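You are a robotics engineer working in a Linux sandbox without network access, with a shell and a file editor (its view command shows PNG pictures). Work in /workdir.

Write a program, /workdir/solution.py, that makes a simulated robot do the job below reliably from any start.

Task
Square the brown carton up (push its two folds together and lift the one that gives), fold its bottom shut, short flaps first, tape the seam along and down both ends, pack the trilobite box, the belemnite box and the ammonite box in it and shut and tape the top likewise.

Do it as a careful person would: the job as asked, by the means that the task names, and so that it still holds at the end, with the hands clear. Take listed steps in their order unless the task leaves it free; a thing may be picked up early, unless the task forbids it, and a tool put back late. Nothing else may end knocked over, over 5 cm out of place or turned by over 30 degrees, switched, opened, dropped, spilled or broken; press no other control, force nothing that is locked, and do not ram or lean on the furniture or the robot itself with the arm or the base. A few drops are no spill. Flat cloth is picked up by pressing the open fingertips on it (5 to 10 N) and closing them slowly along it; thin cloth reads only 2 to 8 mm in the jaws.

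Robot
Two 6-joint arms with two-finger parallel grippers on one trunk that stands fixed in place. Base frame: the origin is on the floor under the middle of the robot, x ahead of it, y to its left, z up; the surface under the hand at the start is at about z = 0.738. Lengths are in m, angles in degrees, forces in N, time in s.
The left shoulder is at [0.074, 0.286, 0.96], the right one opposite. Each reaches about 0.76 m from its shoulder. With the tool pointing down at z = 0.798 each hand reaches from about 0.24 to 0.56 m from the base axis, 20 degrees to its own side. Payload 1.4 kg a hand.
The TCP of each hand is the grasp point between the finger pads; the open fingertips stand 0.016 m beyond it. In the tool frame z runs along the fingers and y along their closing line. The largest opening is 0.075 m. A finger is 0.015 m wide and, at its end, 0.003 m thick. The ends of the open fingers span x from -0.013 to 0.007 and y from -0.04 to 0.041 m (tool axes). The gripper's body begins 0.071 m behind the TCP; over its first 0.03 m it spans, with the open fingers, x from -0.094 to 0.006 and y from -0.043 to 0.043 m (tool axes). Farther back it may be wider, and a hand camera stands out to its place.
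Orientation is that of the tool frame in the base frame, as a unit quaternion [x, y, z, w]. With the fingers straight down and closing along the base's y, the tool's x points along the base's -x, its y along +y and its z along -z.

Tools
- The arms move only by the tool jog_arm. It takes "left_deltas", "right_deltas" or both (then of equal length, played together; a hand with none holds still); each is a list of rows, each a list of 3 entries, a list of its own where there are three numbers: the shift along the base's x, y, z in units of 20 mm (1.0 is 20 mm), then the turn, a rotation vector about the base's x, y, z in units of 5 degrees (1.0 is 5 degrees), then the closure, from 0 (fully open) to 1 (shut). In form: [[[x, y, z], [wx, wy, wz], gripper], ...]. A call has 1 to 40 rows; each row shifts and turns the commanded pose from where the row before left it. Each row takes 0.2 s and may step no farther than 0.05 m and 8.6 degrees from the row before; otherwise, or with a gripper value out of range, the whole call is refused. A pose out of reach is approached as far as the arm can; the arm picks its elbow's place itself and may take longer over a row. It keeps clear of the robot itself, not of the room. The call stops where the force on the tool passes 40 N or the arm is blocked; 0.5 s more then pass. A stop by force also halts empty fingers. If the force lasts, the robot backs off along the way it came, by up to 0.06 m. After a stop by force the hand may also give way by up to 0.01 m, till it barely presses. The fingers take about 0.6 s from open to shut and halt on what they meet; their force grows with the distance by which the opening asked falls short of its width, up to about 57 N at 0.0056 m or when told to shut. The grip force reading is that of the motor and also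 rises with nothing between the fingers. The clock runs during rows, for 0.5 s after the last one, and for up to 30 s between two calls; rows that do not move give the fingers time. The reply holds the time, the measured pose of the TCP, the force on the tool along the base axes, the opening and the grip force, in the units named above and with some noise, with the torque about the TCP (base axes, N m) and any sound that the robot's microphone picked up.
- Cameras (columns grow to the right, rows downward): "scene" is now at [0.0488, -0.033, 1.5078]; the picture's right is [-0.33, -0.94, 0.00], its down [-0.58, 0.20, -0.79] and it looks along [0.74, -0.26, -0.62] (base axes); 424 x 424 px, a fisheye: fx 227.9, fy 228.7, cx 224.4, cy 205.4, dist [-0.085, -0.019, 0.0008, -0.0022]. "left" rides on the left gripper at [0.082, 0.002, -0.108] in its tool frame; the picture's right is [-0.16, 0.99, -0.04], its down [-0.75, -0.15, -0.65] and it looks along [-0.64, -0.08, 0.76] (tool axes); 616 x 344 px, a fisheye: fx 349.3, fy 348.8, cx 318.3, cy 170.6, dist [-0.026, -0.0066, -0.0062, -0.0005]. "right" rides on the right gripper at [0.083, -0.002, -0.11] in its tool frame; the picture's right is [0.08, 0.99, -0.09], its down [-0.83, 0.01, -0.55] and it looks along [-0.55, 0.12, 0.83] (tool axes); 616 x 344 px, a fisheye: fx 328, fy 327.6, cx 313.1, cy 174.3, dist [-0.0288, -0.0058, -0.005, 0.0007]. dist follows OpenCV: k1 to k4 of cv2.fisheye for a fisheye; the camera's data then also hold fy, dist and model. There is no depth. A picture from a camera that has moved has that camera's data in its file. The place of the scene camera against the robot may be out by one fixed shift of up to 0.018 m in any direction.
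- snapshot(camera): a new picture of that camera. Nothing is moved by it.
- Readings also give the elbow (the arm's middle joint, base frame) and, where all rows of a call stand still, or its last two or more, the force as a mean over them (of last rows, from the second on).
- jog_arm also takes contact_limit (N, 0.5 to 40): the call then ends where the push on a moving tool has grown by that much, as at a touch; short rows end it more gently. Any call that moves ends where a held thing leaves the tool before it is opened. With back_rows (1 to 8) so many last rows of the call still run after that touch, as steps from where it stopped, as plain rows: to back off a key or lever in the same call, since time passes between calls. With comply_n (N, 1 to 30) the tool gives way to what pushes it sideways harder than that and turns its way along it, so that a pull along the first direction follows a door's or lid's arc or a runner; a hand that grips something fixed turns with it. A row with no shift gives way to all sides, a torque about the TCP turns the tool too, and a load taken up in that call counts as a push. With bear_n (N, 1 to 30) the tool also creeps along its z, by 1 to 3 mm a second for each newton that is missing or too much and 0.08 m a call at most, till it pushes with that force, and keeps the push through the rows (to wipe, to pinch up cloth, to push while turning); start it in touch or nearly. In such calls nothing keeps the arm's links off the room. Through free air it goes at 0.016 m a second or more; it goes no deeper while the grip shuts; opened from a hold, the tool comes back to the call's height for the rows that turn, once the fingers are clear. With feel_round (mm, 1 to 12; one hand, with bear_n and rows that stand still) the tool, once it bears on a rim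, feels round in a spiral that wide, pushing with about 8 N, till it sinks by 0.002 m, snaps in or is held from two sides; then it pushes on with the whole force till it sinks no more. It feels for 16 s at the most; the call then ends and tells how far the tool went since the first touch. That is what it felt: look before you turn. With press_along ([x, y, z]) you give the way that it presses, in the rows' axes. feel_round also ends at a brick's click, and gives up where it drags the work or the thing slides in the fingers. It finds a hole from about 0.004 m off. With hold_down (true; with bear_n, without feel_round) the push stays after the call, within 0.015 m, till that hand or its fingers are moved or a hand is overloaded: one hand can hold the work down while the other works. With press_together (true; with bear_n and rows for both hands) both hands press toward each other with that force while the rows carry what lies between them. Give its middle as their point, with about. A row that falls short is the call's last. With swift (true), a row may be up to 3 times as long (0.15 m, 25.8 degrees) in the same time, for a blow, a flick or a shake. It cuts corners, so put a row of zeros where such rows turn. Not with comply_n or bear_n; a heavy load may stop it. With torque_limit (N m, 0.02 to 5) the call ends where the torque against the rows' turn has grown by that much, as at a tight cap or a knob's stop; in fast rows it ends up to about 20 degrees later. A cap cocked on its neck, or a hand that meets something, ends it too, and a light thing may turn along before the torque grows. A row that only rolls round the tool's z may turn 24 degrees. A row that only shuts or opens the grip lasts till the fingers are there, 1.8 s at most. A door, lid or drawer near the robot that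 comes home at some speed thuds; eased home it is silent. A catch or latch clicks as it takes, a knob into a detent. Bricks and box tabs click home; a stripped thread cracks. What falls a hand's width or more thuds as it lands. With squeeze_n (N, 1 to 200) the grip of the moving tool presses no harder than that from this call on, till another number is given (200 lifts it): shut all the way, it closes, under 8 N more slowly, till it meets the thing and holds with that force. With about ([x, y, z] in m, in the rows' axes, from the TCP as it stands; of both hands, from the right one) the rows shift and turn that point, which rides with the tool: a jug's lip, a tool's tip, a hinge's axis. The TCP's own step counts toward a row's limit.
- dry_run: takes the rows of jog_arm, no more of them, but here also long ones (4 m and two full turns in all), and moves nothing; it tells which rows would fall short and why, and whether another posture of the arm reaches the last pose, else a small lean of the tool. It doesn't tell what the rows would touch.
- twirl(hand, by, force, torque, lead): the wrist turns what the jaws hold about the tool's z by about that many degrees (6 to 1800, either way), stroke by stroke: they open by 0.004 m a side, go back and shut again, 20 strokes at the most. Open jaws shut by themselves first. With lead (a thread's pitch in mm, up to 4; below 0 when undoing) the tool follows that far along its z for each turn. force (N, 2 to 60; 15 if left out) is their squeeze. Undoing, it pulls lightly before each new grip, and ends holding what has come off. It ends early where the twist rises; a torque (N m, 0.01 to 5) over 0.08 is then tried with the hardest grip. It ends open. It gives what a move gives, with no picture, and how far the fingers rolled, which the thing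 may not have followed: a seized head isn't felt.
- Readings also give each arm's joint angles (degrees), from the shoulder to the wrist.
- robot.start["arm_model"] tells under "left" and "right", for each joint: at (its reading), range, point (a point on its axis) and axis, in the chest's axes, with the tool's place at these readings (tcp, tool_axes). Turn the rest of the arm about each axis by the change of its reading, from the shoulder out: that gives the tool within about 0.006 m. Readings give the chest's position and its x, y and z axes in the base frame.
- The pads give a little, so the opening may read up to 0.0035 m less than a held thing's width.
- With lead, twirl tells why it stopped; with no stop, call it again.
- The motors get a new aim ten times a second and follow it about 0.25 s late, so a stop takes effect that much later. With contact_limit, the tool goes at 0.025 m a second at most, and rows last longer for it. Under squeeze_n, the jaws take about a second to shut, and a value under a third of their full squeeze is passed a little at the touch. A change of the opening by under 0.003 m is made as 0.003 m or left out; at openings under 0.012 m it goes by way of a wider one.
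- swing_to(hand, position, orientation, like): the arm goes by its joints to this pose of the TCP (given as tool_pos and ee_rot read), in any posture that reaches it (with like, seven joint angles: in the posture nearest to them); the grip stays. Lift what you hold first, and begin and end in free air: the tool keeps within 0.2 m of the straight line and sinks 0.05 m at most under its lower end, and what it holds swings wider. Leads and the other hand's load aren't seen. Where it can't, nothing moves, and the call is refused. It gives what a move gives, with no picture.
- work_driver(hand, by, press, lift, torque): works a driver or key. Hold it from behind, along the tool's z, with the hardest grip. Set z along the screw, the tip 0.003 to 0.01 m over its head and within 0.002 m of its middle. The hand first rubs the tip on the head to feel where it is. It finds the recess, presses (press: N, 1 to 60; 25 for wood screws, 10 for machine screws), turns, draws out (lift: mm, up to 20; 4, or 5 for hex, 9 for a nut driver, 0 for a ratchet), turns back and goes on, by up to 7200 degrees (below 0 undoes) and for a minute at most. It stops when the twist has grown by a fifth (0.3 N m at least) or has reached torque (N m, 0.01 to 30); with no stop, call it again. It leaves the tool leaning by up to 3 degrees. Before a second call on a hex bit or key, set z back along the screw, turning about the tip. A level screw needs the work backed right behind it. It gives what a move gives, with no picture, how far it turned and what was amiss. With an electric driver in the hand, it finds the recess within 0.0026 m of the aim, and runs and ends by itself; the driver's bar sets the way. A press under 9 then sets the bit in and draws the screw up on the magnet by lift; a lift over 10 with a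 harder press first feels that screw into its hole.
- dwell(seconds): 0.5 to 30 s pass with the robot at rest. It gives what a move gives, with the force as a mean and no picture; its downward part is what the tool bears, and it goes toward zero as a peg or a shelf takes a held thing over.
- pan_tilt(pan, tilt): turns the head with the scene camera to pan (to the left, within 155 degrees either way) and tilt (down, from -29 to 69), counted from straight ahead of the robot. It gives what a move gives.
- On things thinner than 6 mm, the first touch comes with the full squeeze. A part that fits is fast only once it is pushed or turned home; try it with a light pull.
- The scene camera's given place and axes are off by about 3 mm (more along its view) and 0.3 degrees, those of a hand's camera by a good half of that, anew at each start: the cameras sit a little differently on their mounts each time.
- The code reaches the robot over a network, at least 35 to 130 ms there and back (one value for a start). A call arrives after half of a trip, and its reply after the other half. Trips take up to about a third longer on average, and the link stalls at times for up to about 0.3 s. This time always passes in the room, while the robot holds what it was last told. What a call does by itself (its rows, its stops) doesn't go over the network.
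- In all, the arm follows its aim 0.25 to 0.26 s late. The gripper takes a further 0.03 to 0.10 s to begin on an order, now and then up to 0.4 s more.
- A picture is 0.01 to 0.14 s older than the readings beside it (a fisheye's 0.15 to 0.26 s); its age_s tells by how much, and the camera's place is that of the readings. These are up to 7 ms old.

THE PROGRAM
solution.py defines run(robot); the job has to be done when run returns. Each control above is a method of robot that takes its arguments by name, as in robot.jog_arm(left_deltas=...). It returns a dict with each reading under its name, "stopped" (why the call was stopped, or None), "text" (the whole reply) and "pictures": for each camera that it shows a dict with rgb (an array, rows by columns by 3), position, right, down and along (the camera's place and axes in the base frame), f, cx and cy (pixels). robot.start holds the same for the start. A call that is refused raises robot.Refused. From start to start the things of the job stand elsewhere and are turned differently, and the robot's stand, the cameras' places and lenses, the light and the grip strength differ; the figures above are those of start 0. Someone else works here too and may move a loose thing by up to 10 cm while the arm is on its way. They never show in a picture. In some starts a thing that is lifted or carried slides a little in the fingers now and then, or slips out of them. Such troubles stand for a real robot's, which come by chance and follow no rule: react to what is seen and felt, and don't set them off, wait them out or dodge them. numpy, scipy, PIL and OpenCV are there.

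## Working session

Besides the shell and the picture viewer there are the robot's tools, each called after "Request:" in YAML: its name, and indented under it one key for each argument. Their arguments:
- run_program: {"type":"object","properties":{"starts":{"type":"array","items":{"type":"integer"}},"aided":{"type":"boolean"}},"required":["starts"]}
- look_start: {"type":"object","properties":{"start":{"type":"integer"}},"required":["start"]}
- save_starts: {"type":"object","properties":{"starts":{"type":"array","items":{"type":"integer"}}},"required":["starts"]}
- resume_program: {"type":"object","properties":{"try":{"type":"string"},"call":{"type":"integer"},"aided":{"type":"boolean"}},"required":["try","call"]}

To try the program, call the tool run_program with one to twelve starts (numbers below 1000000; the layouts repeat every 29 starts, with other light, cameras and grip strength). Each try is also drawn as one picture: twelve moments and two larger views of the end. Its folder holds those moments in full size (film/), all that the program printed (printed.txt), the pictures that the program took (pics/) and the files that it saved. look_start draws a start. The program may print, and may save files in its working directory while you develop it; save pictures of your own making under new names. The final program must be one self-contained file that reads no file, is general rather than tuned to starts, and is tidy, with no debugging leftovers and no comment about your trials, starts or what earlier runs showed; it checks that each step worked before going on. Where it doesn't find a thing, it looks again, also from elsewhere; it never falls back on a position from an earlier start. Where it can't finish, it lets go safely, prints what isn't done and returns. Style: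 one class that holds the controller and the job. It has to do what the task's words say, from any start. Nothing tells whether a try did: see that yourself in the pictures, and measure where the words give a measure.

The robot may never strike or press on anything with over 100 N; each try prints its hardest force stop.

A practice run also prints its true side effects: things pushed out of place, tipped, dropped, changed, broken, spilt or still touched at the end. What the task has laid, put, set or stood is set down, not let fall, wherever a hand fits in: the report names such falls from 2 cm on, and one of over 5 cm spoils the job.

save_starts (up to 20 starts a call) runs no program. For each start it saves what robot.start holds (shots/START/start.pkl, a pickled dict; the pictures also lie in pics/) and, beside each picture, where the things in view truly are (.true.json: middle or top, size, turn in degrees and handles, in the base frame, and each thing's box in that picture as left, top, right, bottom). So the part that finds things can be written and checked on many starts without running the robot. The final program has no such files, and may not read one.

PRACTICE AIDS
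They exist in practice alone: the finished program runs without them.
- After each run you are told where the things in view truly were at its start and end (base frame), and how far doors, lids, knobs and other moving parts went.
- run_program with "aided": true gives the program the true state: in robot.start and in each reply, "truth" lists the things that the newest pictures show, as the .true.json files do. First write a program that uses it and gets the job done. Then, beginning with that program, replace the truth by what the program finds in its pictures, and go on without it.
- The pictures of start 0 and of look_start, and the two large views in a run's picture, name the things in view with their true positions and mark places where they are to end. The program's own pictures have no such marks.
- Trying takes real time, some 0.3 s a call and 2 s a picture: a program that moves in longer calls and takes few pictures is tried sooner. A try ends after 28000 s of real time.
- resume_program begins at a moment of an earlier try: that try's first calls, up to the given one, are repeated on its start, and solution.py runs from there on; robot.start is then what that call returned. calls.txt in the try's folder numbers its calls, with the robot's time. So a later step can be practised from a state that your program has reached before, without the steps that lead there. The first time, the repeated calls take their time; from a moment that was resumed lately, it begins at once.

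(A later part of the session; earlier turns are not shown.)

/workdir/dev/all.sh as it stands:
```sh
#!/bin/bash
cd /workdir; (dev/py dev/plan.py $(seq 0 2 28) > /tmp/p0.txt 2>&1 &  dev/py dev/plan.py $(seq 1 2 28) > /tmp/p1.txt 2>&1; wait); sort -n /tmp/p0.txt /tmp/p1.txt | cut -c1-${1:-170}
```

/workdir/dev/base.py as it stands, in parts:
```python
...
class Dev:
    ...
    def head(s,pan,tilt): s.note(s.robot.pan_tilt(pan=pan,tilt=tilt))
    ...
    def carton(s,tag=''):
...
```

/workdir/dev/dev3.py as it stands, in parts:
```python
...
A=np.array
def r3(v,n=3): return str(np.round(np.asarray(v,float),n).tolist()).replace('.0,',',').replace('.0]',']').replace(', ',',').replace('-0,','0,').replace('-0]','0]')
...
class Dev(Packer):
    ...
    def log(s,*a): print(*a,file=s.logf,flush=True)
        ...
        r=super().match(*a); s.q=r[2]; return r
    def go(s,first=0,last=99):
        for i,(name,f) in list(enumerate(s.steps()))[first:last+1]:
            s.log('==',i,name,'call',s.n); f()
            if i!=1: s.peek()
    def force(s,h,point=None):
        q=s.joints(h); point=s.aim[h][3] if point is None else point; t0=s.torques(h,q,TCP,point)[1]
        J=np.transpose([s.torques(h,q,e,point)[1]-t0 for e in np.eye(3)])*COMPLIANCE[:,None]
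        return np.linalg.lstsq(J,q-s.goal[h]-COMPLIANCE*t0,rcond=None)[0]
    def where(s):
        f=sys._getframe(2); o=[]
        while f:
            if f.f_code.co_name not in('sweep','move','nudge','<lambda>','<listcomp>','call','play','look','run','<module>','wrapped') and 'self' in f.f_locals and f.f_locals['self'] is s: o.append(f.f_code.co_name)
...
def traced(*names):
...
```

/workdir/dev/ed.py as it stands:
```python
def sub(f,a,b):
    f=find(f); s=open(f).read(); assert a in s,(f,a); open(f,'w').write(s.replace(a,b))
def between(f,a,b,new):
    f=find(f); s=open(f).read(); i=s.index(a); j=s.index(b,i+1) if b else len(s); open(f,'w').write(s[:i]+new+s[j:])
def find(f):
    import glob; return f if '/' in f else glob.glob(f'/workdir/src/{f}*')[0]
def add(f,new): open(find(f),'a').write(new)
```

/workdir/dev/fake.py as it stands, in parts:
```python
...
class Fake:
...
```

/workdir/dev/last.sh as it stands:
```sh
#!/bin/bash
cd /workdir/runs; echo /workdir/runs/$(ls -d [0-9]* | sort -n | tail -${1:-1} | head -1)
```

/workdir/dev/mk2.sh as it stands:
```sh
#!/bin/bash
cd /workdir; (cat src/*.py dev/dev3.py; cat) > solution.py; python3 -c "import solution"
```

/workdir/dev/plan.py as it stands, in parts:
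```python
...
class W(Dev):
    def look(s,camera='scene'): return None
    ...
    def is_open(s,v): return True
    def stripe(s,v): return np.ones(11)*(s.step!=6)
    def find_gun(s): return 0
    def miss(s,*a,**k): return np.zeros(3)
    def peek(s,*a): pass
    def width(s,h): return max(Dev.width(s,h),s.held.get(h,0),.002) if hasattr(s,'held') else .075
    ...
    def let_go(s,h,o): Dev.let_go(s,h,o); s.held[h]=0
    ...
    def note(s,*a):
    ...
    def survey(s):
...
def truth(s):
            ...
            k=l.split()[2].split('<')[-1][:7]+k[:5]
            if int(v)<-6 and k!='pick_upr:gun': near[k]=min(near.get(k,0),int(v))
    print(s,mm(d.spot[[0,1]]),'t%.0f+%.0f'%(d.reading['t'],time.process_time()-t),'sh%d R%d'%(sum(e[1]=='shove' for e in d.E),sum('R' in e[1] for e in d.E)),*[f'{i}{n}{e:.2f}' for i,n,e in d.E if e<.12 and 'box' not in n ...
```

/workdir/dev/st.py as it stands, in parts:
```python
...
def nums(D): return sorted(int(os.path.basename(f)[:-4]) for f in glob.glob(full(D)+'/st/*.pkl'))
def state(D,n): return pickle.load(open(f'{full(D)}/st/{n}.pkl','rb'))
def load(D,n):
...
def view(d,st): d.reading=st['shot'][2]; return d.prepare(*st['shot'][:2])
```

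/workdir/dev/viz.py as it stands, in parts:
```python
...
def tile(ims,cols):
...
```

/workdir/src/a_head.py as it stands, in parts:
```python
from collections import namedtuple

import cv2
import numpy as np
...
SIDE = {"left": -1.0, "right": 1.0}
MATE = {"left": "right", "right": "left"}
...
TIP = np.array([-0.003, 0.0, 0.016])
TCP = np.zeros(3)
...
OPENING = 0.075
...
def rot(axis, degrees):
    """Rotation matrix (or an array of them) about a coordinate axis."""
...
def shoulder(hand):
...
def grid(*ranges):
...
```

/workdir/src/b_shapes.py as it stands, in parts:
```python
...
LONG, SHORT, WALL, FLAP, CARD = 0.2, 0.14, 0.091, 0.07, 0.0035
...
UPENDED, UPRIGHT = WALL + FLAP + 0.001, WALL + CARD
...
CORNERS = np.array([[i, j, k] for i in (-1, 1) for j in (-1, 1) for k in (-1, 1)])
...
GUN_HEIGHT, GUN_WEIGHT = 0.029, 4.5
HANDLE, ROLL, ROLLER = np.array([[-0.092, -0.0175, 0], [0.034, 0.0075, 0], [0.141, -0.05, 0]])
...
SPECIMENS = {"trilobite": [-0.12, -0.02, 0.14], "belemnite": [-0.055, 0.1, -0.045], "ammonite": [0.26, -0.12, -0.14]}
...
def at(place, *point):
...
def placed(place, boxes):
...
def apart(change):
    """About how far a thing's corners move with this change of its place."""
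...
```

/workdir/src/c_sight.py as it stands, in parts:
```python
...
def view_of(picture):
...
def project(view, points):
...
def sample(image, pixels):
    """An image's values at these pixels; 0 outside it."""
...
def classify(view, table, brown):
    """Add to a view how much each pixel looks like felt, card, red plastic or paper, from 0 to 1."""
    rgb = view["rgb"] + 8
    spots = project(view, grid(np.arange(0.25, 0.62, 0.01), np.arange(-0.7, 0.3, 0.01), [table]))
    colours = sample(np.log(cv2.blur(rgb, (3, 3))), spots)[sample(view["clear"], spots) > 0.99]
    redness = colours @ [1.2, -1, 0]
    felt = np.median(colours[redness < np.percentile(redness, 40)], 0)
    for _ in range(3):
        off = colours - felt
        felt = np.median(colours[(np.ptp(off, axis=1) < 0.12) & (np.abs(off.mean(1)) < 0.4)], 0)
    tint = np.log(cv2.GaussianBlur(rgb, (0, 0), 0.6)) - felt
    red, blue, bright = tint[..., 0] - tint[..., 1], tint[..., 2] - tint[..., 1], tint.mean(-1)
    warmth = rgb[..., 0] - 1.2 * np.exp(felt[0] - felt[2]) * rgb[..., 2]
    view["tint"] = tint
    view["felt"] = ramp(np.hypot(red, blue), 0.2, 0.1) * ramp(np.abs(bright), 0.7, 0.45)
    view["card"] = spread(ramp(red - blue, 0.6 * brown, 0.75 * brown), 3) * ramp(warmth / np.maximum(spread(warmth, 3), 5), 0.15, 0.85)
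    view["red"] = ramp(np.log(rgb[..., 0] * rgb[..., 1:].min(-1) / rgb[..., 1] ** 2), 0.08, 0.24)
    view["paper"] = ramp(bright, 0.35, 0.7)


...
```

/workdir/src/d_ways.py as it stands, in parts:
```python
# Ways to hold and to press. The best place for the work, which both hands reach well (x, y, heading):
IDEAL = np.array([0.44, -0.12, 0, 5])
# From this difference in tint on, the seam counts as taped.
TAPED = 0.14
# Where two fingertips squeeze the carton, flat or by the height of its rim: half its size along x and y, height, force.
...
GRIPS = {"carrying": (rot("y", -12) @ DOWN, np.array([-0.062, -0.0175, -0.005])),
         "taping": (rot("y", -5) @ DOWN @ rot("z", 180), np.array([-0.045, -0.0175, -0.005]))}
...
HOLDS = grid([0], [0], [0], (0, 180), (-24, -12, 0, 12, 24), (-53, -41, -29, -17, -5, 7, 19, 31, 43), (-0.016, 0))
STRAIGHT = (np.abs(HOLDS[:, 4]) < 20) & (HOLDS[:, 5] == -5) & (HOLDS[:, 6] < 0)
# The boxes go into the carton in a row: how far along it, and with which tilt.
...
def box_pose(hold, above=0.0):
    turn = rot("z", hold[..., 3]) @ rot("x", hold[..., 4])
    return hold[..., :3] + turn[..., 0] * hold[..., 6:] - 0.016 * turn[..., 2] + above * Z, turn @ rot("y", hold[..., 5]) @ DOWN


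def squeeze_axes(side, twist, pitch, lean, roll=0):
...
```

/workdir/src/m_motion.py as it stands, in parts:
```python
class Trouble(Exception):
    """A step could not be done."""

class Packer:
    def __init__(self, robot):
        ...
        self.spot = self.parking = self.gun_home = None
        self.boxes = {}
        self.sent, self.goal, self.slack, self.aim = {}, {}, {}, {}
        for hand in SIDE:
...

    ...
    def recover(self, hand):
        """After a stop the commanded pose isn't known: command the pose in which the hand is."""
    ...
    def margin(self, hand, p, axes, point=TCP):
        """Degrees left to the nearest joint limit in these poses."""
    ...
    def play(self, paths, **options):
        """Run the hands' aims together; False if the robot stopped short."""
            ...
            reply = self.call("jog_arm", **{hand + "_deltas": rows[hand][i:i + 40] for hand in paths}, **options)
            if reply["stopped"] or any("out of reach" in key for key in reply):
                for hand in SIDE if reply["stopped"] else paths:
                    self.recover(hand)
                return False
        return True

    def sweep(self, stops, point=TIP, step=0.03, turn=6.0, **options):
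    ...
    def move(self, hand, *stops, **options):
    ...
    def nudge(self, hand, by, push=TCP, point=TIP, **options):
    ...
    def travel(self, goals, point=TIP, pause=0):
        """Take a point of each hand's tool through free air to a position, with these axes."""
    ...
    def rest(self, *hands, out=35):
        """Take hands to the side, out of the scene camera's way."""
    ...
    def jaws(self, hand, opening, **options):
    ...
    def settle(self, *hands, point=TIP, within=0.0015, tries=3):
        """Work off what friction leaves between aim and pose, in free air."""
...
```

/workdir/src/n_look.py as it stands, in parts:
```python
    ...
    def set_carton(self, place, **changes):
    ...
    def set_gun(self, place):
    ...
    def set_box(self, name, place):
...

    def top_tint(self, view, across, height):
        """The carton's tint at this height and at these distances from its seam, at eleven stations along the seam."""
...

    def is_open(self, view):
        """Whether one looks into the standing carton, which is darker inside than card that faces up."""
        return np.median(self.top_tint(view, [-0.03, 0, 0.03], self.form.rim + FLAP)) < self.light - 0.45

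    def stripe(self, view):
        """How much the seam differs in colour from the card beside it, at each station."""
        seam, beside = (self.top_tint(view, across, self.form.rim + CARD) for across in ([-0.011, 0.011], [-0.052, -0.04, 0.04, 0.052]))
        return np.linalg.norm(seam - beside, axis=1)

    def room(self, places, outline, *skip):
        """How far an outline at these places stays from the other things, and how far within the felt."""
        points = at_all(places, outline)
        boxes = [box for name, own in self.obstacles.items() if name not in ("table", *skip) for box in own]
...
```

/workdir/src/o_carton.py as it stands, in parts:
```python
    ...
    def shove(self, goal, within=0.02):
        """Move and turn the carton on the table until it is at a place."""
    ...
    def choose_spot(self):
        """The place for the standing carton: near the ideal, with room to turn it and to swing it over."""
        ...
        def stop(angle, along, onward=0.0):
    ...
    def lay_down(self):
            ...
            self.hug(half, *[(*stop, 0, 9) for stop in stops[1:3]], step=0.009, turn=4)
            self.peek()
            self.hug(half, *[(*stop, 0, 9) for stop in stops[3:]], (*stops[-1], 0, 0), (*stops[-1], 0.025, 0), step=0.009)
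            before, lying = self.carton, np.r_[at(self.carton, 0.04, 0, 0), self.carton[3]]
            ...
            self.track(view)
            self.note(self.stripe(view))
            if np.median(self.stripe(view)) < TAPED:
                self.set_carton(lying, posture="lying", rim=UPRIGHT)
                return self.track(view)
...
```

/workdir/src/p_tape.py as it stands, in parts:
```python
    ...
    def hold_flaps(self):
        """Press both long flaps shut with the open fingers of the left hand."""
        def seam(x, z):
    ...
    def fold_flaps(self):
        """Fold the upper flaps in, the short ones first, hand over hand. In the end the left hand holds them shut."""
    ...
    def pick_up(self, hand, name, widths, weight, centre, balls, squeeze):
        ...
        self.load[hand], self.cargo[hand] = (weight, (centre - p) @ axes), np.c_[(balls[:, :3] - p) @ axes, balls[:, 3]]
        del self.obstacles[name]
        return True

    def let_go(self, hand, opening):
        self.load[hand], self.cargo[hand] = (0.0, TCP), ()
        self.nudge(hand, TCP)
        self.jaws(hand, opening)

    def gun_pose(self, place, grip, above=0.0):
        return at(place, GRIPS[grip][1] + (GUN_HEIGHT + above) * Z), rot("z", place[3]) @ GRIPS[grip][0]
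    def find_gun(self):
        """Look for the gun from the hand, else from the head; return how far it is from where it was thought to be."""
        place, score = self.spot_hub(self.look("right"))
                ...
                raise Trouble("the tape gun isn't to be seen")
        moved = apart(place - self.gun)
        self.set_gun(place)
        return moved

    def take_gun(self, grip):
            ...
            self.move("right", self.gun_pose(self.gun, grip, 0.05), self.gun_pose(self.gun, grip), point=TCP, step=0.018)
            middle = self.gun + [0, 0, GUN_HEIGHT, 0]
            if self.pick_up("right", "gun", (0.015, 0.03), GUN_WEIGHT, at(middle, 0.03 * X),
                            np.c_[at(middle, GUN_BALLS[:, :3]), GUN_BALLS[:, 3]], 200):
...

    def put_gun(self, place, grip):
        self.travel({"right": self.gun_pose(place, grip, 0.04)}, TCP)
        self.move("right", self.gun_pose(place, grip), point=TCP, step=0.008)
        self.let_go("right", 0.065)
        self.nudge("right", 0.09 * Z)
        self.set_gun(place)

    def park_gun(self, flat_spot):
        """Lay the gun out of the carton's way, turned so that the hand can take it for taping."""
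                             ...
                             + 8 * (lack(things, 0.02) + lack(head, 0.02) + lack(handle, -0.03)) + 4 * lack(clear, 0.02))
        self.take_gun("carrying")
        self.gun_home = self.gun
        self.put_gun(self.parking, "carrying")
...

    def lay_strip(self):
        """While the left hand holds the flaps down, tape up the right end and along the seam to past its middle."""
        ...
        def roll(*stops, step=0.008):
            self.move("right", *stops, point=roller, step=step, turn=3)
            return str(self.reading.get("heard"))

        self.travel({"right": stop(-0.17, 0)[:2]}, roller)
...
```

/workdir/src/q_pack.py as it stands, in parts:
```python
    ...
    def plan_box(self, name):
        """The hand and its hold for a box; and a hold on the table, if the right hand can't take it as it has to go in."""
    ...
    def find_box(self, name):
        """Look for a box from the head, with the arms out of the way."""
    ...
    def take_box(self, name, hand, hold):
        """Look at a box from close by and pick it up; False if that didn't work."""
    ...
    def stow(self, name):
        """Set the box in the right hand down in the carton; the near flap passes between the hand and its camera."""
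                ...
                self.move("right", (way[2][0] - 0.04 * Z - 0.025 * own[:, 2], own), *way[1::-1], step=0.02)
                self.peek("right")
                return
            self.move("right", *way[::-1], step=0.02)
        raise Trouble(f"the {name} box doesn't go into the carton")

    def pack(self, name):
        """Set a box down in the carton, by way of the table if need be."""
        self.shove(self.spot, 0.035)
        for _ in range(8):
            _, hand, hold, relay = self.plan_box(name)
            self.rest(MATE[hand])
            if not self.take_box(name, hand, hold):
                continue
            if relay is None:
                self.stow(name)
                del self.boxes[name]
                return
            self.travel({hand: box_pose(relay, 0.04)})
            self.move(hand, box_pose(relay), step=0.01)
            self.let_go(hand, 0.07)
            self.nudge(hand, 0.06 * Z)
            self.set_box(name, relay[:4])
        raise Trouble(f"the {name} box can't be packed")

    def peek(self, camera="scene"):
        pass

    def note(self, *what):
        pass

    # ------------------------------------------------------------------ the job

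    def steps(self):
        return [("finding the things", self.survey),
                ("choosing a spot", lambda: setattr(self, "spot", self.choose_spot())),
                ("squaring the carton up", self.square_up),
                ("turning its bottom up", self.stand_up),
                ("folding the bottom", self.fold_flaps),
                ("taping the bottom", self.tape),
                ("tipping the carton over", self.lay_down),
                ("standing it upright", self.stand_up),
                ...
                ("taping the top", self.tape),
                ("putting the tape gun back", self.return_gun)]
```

View /workdir/runs/077_start17/film.png

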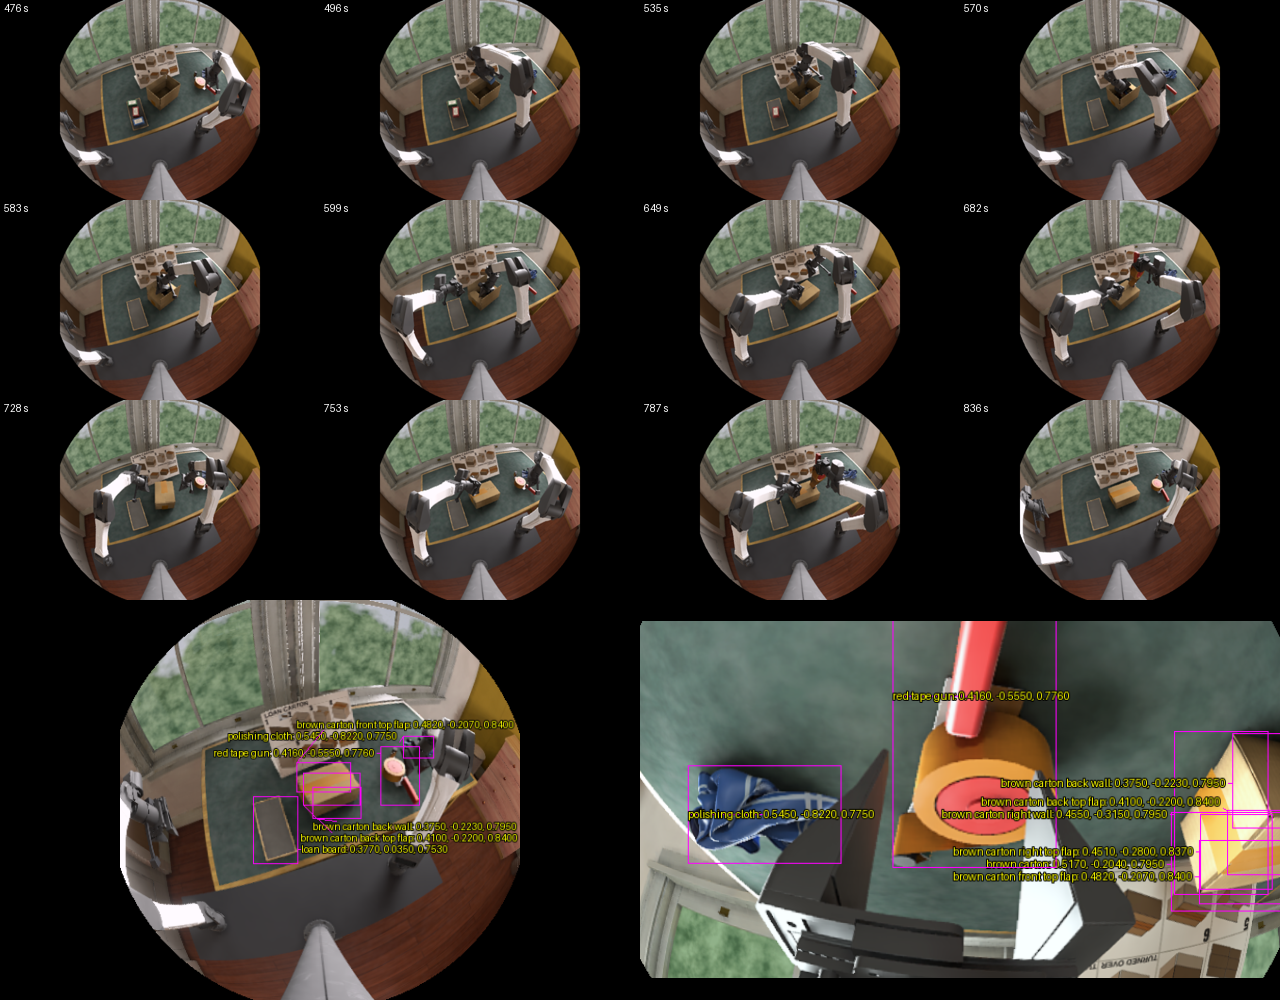

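```bash
cd /workdir && python3 dev/crop.py 3 1 'v300*:110,0,420,344' 'v423*:110,0,420,344' 'v445*:0,30,210,172,2' 'v386*:195,160,84,69,5' 'v431*:195,160,84,69,5' 'v446*:195,160,84,69,5'
```

```text
(no output)
```

View /tmp/a.png

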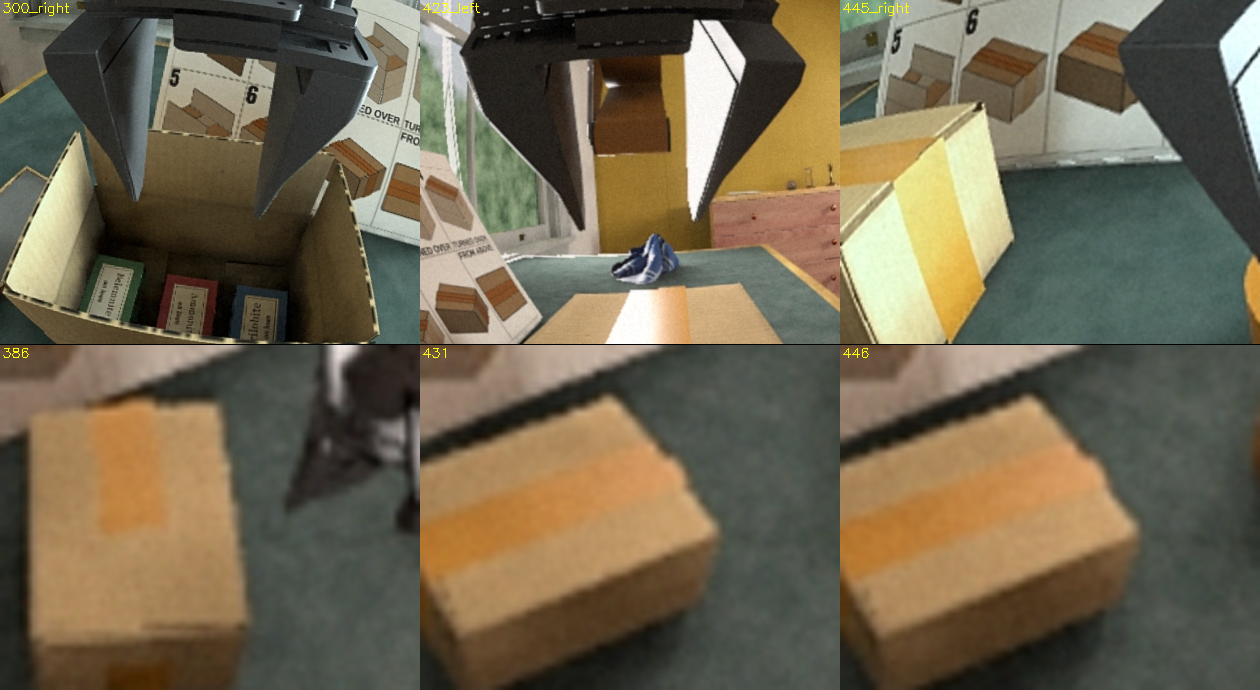

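```bash
cd /workdir
cat > /tmp/t.py <<'EOF'
from st import *
for D,ns in (('077',(351,381,384,386,397,431,446)),('072',nums('072')[-3:]),('073',nums('073')[:4])):
  for n in ns:
    st=state(D,n)
    if 'shot' not in st or st['shot'][0]!='scene': continue
    d=load(D,n); v=view(d,st)
    a,b=(d.top_tint(v, across, d.form.rim + CARD) for across in ([-0.011, 0.011], [-0.052, -0.04, 0.04, 0.052]))
    print(D,n,d.form.posture,r3(d.stripe(v),2),r3((a-b)[3],2),r3(((a-b)@[1,0,-1]),1))
EOF
dev/py /tmp/t.py
```

```text
077 351 standing [0.08,0.03,0.01,0.03,0.09,0.35,0.82,1.16,1.87,1.61,1.06] [0.02,0.02,0.01] [0,0,0,0,0.1,0.2,0.1,0,-0.1,-0.2,-0.2]
077 381 standing [0.04,0.01,0.01,0.06,0.19,0.23,0.16,0.15,0.13,0.14,0.08] [0.02,0.03,0.04] [0,0,0,0,0.2,0.3,0.2,0.2,0.2,0.1,0.1]
077 384 standing [0.72,0.17,0.62,0.43,0.59,0.34,0.45,0.48,0.61,0.61,0.63] [-0.1,-0.2,-0.36] [0,0,0,0.3,0.5,0.5,0.5,0.5,0.6,0.6,0.6]
077 386 standing [0.01,0.01,0.03,0.03,0.3,0.32,0.29,0.27,0.3,0.25,0.26] [0.02,0.02,0.01] [0,0,0,0,0.3,0.4,0.4,0.3,0.4,0.3,0.3]
077 397 standing [0.07,0.01,0.01,0.02,0.13,0.33,0.49,0.49,0.5,0.31,0.24] [0.01,0.01,0.01] [0,0,0,0,0.2,0.4,0.5,0.5,0.2,0,-0.2]
077 431 standing [0.11,0.14,0.15,0.18,0.24,0.31,0.38,0.47,0.52,0.52,0.55] [0.09,-0.01,-0.16] [0.1,0.2,0.2,0.3,0.3,0.4,0.4,0.5,0.5,0.6,0.6]
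077 446 standing [0.11,0.14,0.16,0.18,0.26,0.31,0.41,0.44,0.49,0.53,0.53] [0.1,-0.01,-0.15] [0.1,0.2,0.2,0.3,0.3,0.4,0.4,0.5,0.5,0.6,0.6]
072 211 standing [0.38,0.33,0.26,0.18,0.14,0.14,0.22,0.35,0.38,0.47,0.56] [0.14,0.08,0.09] [-0.1,-0.1,0,0,0.1,0.2,0.3,0.4,0.4,0.5,0.6]
073 213 standing [0.51,0.46,0.36,0.25,0.17,0.13,0.19,0.29,0.38,0.42,0.49] [0.17,0.11,0.15] [-0.1,-0.1,0,0,0.1,0.2,0.3,0.4,0.4,0.5,0.5]
073 216 standing [0.24,0.22,0.17,0.15,0.18,0.24,0.34,0.42,0.49,0.52,0.56] [0.14,0.06,-0.01] [0,0.1,0.1,0.2,0.2,0.3,0.4,0.5,0.5,0.5,0.6]
073 218 standing [0.25,0.18,0.14,0.15,0.18,0.25,0.31,0.42,0.51,0.52,0.52] [0.13,0.04,-0.05] [0,0.1,0.1,0.2,0.3,0.3,0.4,0.4,0.5,0.5,0.6]
073 221 standing [0.54,0.5,0.36,0.37,0.34,0.5,0.38,0.22,0.06,0.03,0.53] [0.29,0.22,0.09] [0.2,0.2,0.2,0.2,0.2,0.1,0,0,0,0,0]
```

```bash
cd /workdir && cat > /tmp/e.py <<'EOF'
from ed import *
sub('d_','(np.abs(HOLDS[:, 4]) < 20)','(HOLDS[:, 4] == 0)')
sub('d_','- 0.016 * turn[..., 2]','- 0.015 * turn[..., 2]')
sub('d_','TAPED = 0.14','TAPED = 0.07')
sub('m_','''class Packer:''','''class Slip(Trouble):
    """A thing has slipped out of the fingers."""


class Packer:''')
sub('m_','''        self.boxes = {}
''','''        self.boxes, self.taken = {}, {}
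''')
sub('m_','''            if reply["stopped"] or any("out of reach" in key for key in reply):
                for hand in SIDE if reply["stopped"] else paths:
                    self.recover(hand)
                return False
        return True
''','''            short = SIDE if reply["stopped"] else paths if any("out of reach" in key for key in reply) else ()
            for hand in short:
                self.recover(hand)
            for hand, (name, width, _) in self.taken.items():
                if self.width(hand) < 0.6 * width or "left the tool" in str(reply["stopped"]):
                    self.let_go(hand, OPENING)
                    raise Slip(f"the {name} slips out of the fingers")
            if short:
                return False
        return True
''')
sub('p_','''        del self.obstacles[name]
        return True
''','''        self.taken[hand] = name, self.width(hand), (p, axes)
        del self.obstacles[name]
        return True
''')
sub('p_','''        self.load[hand], self.cargo[hand] = (0.0, TCP), ()
''','''        self.load[hand], self.cargo[hand] = (0.0, TCP), ()
        del self.taken[hand]
''')
between('n_','    def top_tint','    def room','''    def is_open(self, view):
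        """Whether one looks into the standing carton, which is darker inside than card that faces up."""
        mouth = at(self.carton, grid([-0.03, 0, 0.03], np.linspace(-0.08, 0.08, 9), [self.form.rim + FLAP]))
        return np.median(sample(view["tint"], project(view, mouth))) < self.light - 0.45

    def stripe(self, view, line):
        """How much the carton differs in tint from the card on either side, at those points of a line that are in view."""
        pixels = project(view, at(self.carton, line + grid([-0.048, -0.04, -0.008, 0.008, 0.04, 0.048], [0], [0])[:, None]))
        near, middle, far = sample(cv2.blur(view["tint"], (3, 3)), pixels).reshape(3, 2, -1, 3).mean(1)
        return np.linalg.norm([middle - near, middle - far], axis=-1).min(0)[sample(view["clear"], pixels).min(0) > 0.5]

''')
sub('o_','''            self.note(self.stripe(view))
            if np.median(self.stripe(view)) < TAPED:
''','''            seam = self.stripe(view, grid([0], np.linspace(-0.08, 0.08, 9), [UPENDED + CARD]))
            self.note(seam)
            if (seam > 1.5 * TAPED).sum() < 5:
''')
between('p_','        self.take_gun("carrying")\n        self.gun_home = self.gun','    def lay_strip','''        self.carry_gun(self.parking)

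    def carry_gun(self, place):
        for _ in range(4):
            with suppress(Slip):
                self.take_gun("carrying")
                self.put_gun(place, "carrying")
            self.find_gun()
            if apart(self.gun - place) < 0.03:
                return
        raise Trouble("the tape gun can't be brought to its place")

''')
sub('p_','''            middle = self.gun + [0, 0, GUN_HEIGHT, 0]
''','''            middle, self.gun_home = self.gun + [0, 0, GUN_HEIGHT, 0], self.gun if self.gun_home is None else self.gun_home
''')
sub('p_','''"""Look for the gun from the hand, else from the head; return how far it is from where it was thought to be."""''','''"""Look for the gun from the hand, else from the head."""''')
sub('p_','''        moved = apart(place - self.gun)
        self.set_gun(place)
        return moved
''','''        self.set_gun(place)
''')
sub('p_','''            return str(self.reading.get("heard"))
''','''            return "rip" in str(self.reading.get("heard"))
''')
between('p_','        self.peek()\n        wall = roll',None,'''        self.peek("right")
        end = roll(stop(-0.116, -0.052, 90, 6.5 * Y), stop(-0.116, -0.052, 90, 6.5 * Y), stop(-0.116, 0, 90, 6.5 * Y), step=0.006)
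        roll(stop(-0.118, 0), stop(-0.118, 0.028), stop(-0.079, 0.028, 85), step=0.012)
        self.settle("right", point=roller, within=0.003)
        roll(stop(-0.079, 0.016, 85, -7 * Z), step=0.005)
        top = roll(stop(0.012, 0.016, 85, Y - 7 * Z), step=0.01)
        roll(stop(0.012, 0.016, 85), stop(0.012, 0.03, 85), stop(-0.04, 0.13, 85), step=0.02)
        self.peek("right")
        self.put_gun(self.parking, "taping")
        return end and top

    def is_taped(self):
        """Whether the right hand's camera sees tape on the right end and along the right half of the seam."""
        rim, self.closure["right"] = self.form.rim, 0.0
        self.travel({"right": (at(self.carton, 0, -0.18, rim + 0.08), squeeze_axes(1, self.carton[3], -10, 17, 90))}, pause=2)
        line = np.vstack([grid([0], [-LONG / 2 - CARD], [rim - 0.034, rim - 0.016]), grid([0], np.arange(-0.085, 0, 0.016), [rim + CARD])])
        stripe = self.stripe(self.look("right"), line)
        self.note(stripe)
        return (stripe > TAPED).all()

    def tape_end(self):
        """Lay a strip until it is seen to lie there, and take the left hand off the flaps."""
        ripped = 0
        for _ in range(5):
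            try:
                ripped += self.lay_strip()
            except Slip:
                self.find_gun()
                self.carry_gun(self.parking)
            if ripped == 2 or self.is_taped():
                self.nudge("left", TCP)
                self.nudge("left", 0.07 * Z)
                return
        raise Trouble("the tape doesn't stick")

    def tape(self):
        """Tape the seam along and down both ends, with one strip from each end."""
        self.tape_end()
        self.set_carton(self.carton - [0, 0, 0, 180])
        self.shove(self.spot)
        self.rest("right")
        self.hold_flaps()
        self.tape_end()
''')
sub('a_','from collections import namedtuple\n','from collections import namedtuple\nfrom contextlib import suppress\n')
sub('c_','''    colours = sample(np.log(cv2.blur(rgb, (3, 3))), spots)[sample(view["clear"], spots) > 0.99]
''','''    colours = sample(np.log(cv2.blur(rgb, (3, 3))), np.vstack([view["middle"], spots[sample(view["clear"], spots) > 0.99]]))
''')
sub('c_','redness < np.percentile','redness <= np.percentile')
sub('c_','felt = np.median(colours[(np.ptp(off, axis=1) < 0.12) & (np.abs(off.mean(1)) < 0.4)], 0)','felt = np.median([felt, *colours[(np.ptp(off, axis=1) < 0.12) & (np.abs(off.mean(1)) < 0.4)]], 0)')
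between('q_','    def pack(','    def peek','''    def pack(self, name):
        """Set a box down in the carton, by way of the table if need be."""
        self.shove(self.spot, 0.035)
        for aside in (0.05, 0.09):
            if self.plan_box(name)[0] < 0:
                self.shove(self.spot - [aside / 3, aside, 0, 0])
        for _ in range(9):
            _, hand, hold, relay = self.plan_box(name)
            self.rest(MATE[hand])
            try:
                if not self.take_box(name, hand, hold):
                    continue
                if relay is None:
                    self.stow(name)
                    del self.boxes[name]
                    return
                self.put_down(hand, *box_pose(relay), TIP)
                self.set_box(name, relay[:4])
            except Slip:
                self.find_box(name)
        raise Trouble(f"the {name} box can't be packed")

''')
between('p_','    def put_gun','    def park_gun','''    def put_gun(self, place, grip):
        self.put_down("right", *self.gun_pose(place, grip))
        self.set_gun(place)

''')
sub('p_','    def gun_pose','''    def put_down(self, hand, p, axes, point=TCP):
        self.travel({hand: (p + 0.04 * Z, axes)}, point)
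        self.move(hand, (p, axes), point=point, step=0.008)
        self.let_go(hand, 0.066)
        self.nudge(hand, 0.09 * Z)

    def gun_pose''')
sub('q_','''("putting the tape gun back", self.return_gun)]
''','''("putting the tape gun back", lambda: self.carry_gun(self.gun_home))]

    def withdraw(self):
        """Put back what is held, let go of the carton and take the hands away."""
        for hand in SIDE:
            with suppress(Trouble, self.robot.Refused):
                self.nudge(hand, TCP)
                if hand in self.taken:
                    self.put_down(hand, *self.taken[hand][2])
                else:
                    self.jaws(hand, max(self.width(hand), 0.03))
                    self.nudge(hand, 0.02 * Z - 0.04 * self.aim[hand][1][:, 2])
                self.rest(hand)

    def work(self):
        steps = self.steps()
        try:
            while steps:
                steps[0][1]()
                del steps[0]
        except (Trouble, self.robot.Refused) as trouble:
            print(f"Stopped: {trouble}. Not done: {', '.join(name for name, _ in steps)}.")
        self.withdraw()


def run(robot):
    Packer(robot).work()
''')
sub('/workdir/dev/dev3.py','''    def go(s,first=0,last=99):
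        for i,(name,f) in list(enumerate(s.steps()))[first:last+1]:
            s.log('==',i,name,'call',s.n); f()
            if i!=1: s.peek()
''','''    def go(s,first=0,last=99):
        try:
            for i,(name,f) in list(enumerate(s.steps()))[first:last+1]:
                s.log('==',i,name,'call',s.n); s.began=s.n; f()
                if i!=1: s.peek()
            s.log('== DONE')
        except (Trouble,s.robot.Refused) as e: s.log('TROUBLE',e)
        except Exception as e:
            import traceback; s.log('TROUBLE crash',traceback.format_exc()[-500:].replace('\\n',' '))
''')
sub('/workdir/dev/plan.py',"    def stripe(s,v): return np.ones(11)*(s.step!=6)","    def stripe(s,*a): return np.ones(11)*(s.step!=6)")
EOF
dev/py /tmp/e.py && dev/mk2.sh <<'EOF'
traced('lay_strip','plan_box','plan_stand','plan_long','plan_short','is_open','prise')
def run(robot):
    Dev(robot).go()
EOF
dev/all.sh 220
```

```text
0 [470,-340] t29+1 sh1 R0 squaring the carton up: the carton is out of reach
1 [420,-120] t785+10 sh7 R9 11longf-0.15 pick_upl:tri-52 pick_upr:tri-44 pick_upl:bel-44 pick_upr:bel-44 pick_upl:amm-44 pick_upr:amm-44 shovel:sta-15 flankl:sta-12 
2 [440,-120] t776+9 sh7 R9 11longf0.03 shover:lea-7 pick_upl:tri-52 pick_upr:tri-44 pick_upl:bel-44 pick_upr:bel-44 pick_upl:amm-49 pick_upr:amm-44 shovel:sta-11 flankl:sta-7 
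3 [470,-200] t761+8 sh6 R9 pick_upl:tri-52 pick_upr:tri-44 pick_upl:bel-52 pick_upr:bel-44 pick_upl:amm-44 pick_upr:amm-44 
4 [470,-210] t786+10 sh8 R9 pick_upl:tri-52 pick_upr:tri-44 pick_upl:bel-52 pick_upr:bel-44 pick_upl:amm-53 pick_upr:amm-44 
5 [390,-200] t743+8 sh7 R6 3standl-0.18 pick_upl:tri-44 pick_upr:tri-44 pick_upl:bel-44 packl:boa-18 pick_upr:bel-44 pick_upr:amm-44 shover:lea-13 
6 [390,-260] t682+7 sh7 R0 shover:lea-15 pick_upr:tri-44 pick_upr:bel-44 pick_upr:amm-44 
7 [450,-160] t738+8 sh7 R6 shovel:sta-13 pick_upr:tri-44 pick_upl:bel-48 packl:boa-18 pick_upr:bel-44 pick_upl:amm-44 pick_upr:amm-44 flankl:sta-8 
8 [440,-120] t745+8 sh7 R6 11longf-0.03 pick_upl:tri-44 pick_upr:tri-44 pick_upl:bel-44 pick_upr:bel-44 pick_upr:amm-44 shovel:sta-11 flankl:sta-7 
9 [430,-200] t766+9 sh7 R9 pick_upl:tri-52 pick_upr:tri-44 pick_upl:bel-52 pick_upr:bel-44 pick_upl:amm-44 pick_upr:amm-44 
10 [470,-210] t775+8 sh8 R9 pick_upl:tri-57 pick_upr:tri-44 pick_upl:bel-57 pick_upr:bel-44 pick_upl:amm-52 pick_upr:amm-44 
11 [440,-120] t731+8 sh7 R6 11longf-0.11 shovel:sta-9 pick_upr:tri-44 pick_upl:bel-48 packl:boa-18 pick_upr:bel-44 pick_upl:amm-48 pick_upr:amm-44 
12 [470,-280] t765+8 sh10 R6 11longf-6.35 pick_upl:tri-57 pick_upr:tri-44 pick_upl:bel-61 pick_upr:bel-44 pick_upr:amm-44 
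13 [440,-120] t751+9 sh7 R9 11longf-0.10 shovel:sta-9 pick_upl:tri-48 pick_upr:tri-44 pick_upl:bel-44 pick_upr:bel-44 pick_upl:amm-52 pick_upr:amm-44 
15 [450,-270] t752+7 sh8 R6 2stancl-0.10 prisel:amm-9 square_l:amm-7 pick_upr:tri-44 pick_upr:bel-57 pick_upl:amm-61 packl:boa-18 pick_upr:amm-44 shovel:sta-7 
16 [370,-190] t715+7 sh7 R3 3standr-0.53 11longf-0.13 shovel:sta-14 flankl:sta-12 pick_upr:tri-44 pick_upl:bel-44 packl:boa-18 pick_upr:bel-44 pick_upr:amm-44 shover:lea-14 
17 [440,-190] t717+7 sh7 R3 pick_upr:tri-44 pick_upl:bel-44 pick_upr:bel-44 pick_upr:amm-44 
18 [470,-120] t776+8 sh8 R9 pick_upl:tri-44 pick_upr:tri-44 pick_upl:bel-49 pick_upr:bel-44 pick_upl:amm-57 pick_upr:amm-44 shovel:sta-9 flankl:sta-13 
19 [400,-150] t759+8 sh7 R9 11longf-0.03 shovel:sta-17 flankl:sta-15 pick_upl:tri-44 packl:boa-18 pick_upr:tri-44 pick_upl:bel-44 pick_upr:bel-44 pick_upl:amm-48 pick_upr:amm-44 shover:lea-9 
21 [470,-250] t791+9 sh10 R9 3standl0.11 pick_upr:tri-57 pick_upl:bel-52 pick_upr:bel-44 pick_upr:amm-57 
22 [470,-290] t785+10 sh10 R9 2stancl-0.17 put_gunr:tab-11 prisel:bel-10 pick_upl:tri-57 pick_upr:tri-44 pick_upr:bel-52 pick_upl:amm-52 pick_upr:amm-44 
23 [450,-130] t780+8 sh7 R9 11longf0.08 shovel:sta-13 flankl:sta-9 pick_upl:tri-44 pick_upr:tri-44 pick_upl:bel-44 pick_upr:bel-44 pick_upl:amm-52 pick_upr:amm-44 
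24 [440,-120] t739+7 sh7 R6 11longf-0.15 shovel:sta-9 pick_upr:tri-44 pick_upl:bel-52 packl:boa-18 pick_upr:bel-44 pick_upl:amm-44 pick_upr:amm-44 
25 [430,-190] t707+7 sh7 R3 pick_upr:tri-44 pick_upr:bel-44 pick_upl:amm-48 packl:boa-18 pick_upr:amm-44 shovel:sta-15 flankl:sta-11 
26 [470,-200] t746+7 sh7 R6 pick_upl:tri-57 pick_upr:tri-44 pick_upr:bel-44 pick_upl:amm-48 packl:boa-18 pick_upr:amm-44 
27 [440,-130] t761+8 sh7 R9 11longf-0.06 shovel:sta-9 pick_upl:tri-48 pick_upr:tri-44 pick_upl:bel-44 pick_upr:bel-44 pick_upl:amm-44 pick_upr:amm-44 
28 [440,-120] t782+9 sh7 R9 11longf-0.07 shovel:sta-11 pick_upl:tri-44 pick_upr:tri-44 pick_upl:bel-44 pick_upr:bel-44 pick_upl:amm-49 pick_upr:amm-44 flankl:sta-7 
```

```bash
cd /workdir && sed -i "s/k!='pick_upr:gun'/'pick_up' not in k and k!='packl:boa'/" dev/plan.py && cat > /tmp/t.py <<'EOF'
from plan import *
F=Fake(*truth(17)); d=W(F); d.E=[]; d.step=0; d.survey(); d.log=lambda *a:0
for k in ('board','leaflet','gun',*SPECIMENS): del d.obstacles[k]
d.boxes={}; d.play=lambda *a,**k: Packer.play(d,*a,**k)
for yaw in map(int,sys.argv[1:]):
  print('yaw',yaw)
  for x in (.37,.40,.43,.46,.49):
    row=[]
    for y in (-.30,-.26,-.22,-.18,-.14,-.10):
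        d.E=[]; d.spot=A([x,y,d.table,yaw])
        for rim in (UPENDED,UPRIGHT):
            d.set_carton(d.spot,posture='standing',rim=rim,flaps=(0,0,0,0)); d.step='bt'[rim==UPRIGHT]; d.rest(*SIDE); d.fold_flaps()
            own, spot = GRIPS["taping"]; roller = (ROLLER + [-0.009, 0.003, 0] - spot) @ own
            d.E+=[(d.step,'tape',d.margin('right',at(d.carton,0,yy,rim+z),rot("z", yaw - 90) @ rot("y", 88) @ rot("x", 90) @ own,roller)/15) for yy,z in((-.13,-.05),(.012,.016))]
        i,n,e=min(d.E,key=lambda e:e[2]); row.append(f'{i}{n:6}{max(e,-1):5.2f}')
    print(x,' | '.join(row),flush=True)
EOF
(dev/py /tmp/t.py -5 5 > /tmp/p0.txt 2>&1 & dev/py /tmp/t.py 15 25 > /tmp/p1.txt 2>&1; wait); cat /tmp/p0.txt /tmp/p1.txt; cp /tmp/t.py dev/t_spot.py
```

```text
yaw -5
0.37 btape  -0.44 | btape  -0.32 | btape  -0.42 | btape  -0.68 | btape  -0.66 | tlongf -0.39
0.4 btape   0.13 | btape   0.22 | ttape   0.11 | ttape   0.01 | ttape   0.02 | tlongf -0.20
0.43 bstancr 0.37 | bstancr 0.37 | bstancr 0.37 | ttape   0.36 | tlongf  0.25 | blongn  0.02
0.46 tlongf  0.32 | bstancr 0.37 | bstancr 0.37 | bstancr 0.37 | blongn  0.30 | blongn -0.04
0.49 tlongf -1.00 | blongf -0.13 | bstancr 0.37 | bstancr 0.37 | blongn  0.23 | blongn -0.09
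yaw 5
0.37 btape  -0.37 | btape  -0.39 | btape  -0.21 | ttape   0.03 | tlongf -0.13 | tlongf -0.38
0.4 btape   0.18 | btape   0.17 | btape   0.31 | tlongf  0.21 | tlongf -0.10 | tlongf -0.33
0.43 bstancr 0.37 | bstancr 0.37 | bstancr 0.37 | bstancr 0.37 | tlongf  0.16 | tlongf -0.13
0.46 bstancr 0.37 | bstancr 0.37 | bstancr 0.37 | bstancr 0.37 | tlongf  0.31 | tlongf  0.11
0.49 bstancr 0.37 | bstancr 0.37 | bstancr 0.37 | bstancr 0.37 | bstancr 0.37 | tlongf  0.34
yaw 15
0.37 btape  -0.14 | btape  -0.28 | btape  -0.23 | btape  -0.01 | tlongf -0.13 | tlongf -0.38
0.4 bstancr 0.37 | btape   0.27 | btape   0.31 | tlongf  0.21 | tlongf -0.02 | tlongf -0.20
0.43 bstancr 0.37 | bstancr 0.37 | bstancr 0.37 | tlongf  0.37 | tlongf  0.18 | tlongf -0.13
0.46 bstancr 0.26 | bstancr 0.37 | bstancr 0.37 | bstancr 0.37 | tlongf  0.21 | tlongf  0.03
0.49 bstancr 0.28 | bstancr 0.25 | bstancr 0.37 | bstancr 0.37 | bstancr 0.37 | tlongf  0.21
yaw 25
0.37 tlongn -0.47 | tlongf -0.39 | tlongf -0.29 | tlongf -0.28 | tlongf -0.25 | tlongf -0.33
0.4 tlongn -0.14 | tlongf  0.12 | tlongf -0.04 | tlongf  0.11 | tlongf  0.17 | tlongf -0.13
0.43 bstancr 0.34 | bstancr 0.28 | bstancr 0.37 | bstancr 0.37 | tlongf  0.21 | tlongf -0.03
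0.46 bstancr 0.36 | bstancr 0.36 | bstancr 0.26 | bstancr 0.37 | tlongf  0.31 | tlongf  0.17
0.49 bstancr 0.13 | bstancr 0.29 | bstancr 0.36 | bstancr 0.35 | bstancr 0.26 | tlongf  0.21
```

```bash
cd /workdir && cat > /tmp/t.py <<'EOF'
from plan import *
from viz import tile
ims=[]
for s in map(int,sys.argv[1:]):
    F=Fake(*truth(s)); d=W(F); d.E=[]; d.step=0; d.survey(); d.spot=d.choose_spot()
    v=view_of(F.pic['scene']); k=.0026
    G=grid(.95-np.arange(330)*k,.3-np.arange(420)*k,[d.table]).reshape(330,420,3); im=np.ascontiguousarray(sample(v['rgb'],project(v,G)).astype(np.uint8))
    px=lambda P:np.int32(np.c_[(.3-P[:,1])/k,(.95-P[:,0])/k])
    for n,bs in {**d.obstacles,'s':placed(d.spot,[(TCP,np.eye(3),A([.073,.103,0]))])}.items():
        if n!='table':
            for c,a,h in bs: cv2.polylines(im,[cv2.convexHull(px(c+(CORNERS*h)@a.T))],1,(255,255,0) if n=='s' else (0,255,255))
    for h in SIDE: cv2.circle(im,tuple(map(int,px(shoulder(h)[None])[0])),int(.62/k),(255,0,255))
    cv2.putText(im,str(s),(3,15),0,.6,(255,255,0),2); ims.append(im)
cv2.imwrite('/tmp/a.png',tile(ims,3)[...,::-1])
EOF
sed -i 's/IDEAL = np.array(\[0.44, -0.12, 0, 5\])/IDEAL = np.array([0.45, -0.19, 0, 10])/' src/d_ways.py; dev/re; dev/py /tmp/t.py 0 5 6 12 15 16 18 21 22; cp /tmp/t.py dev/t_lay.py
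```

```text
(no output)
```

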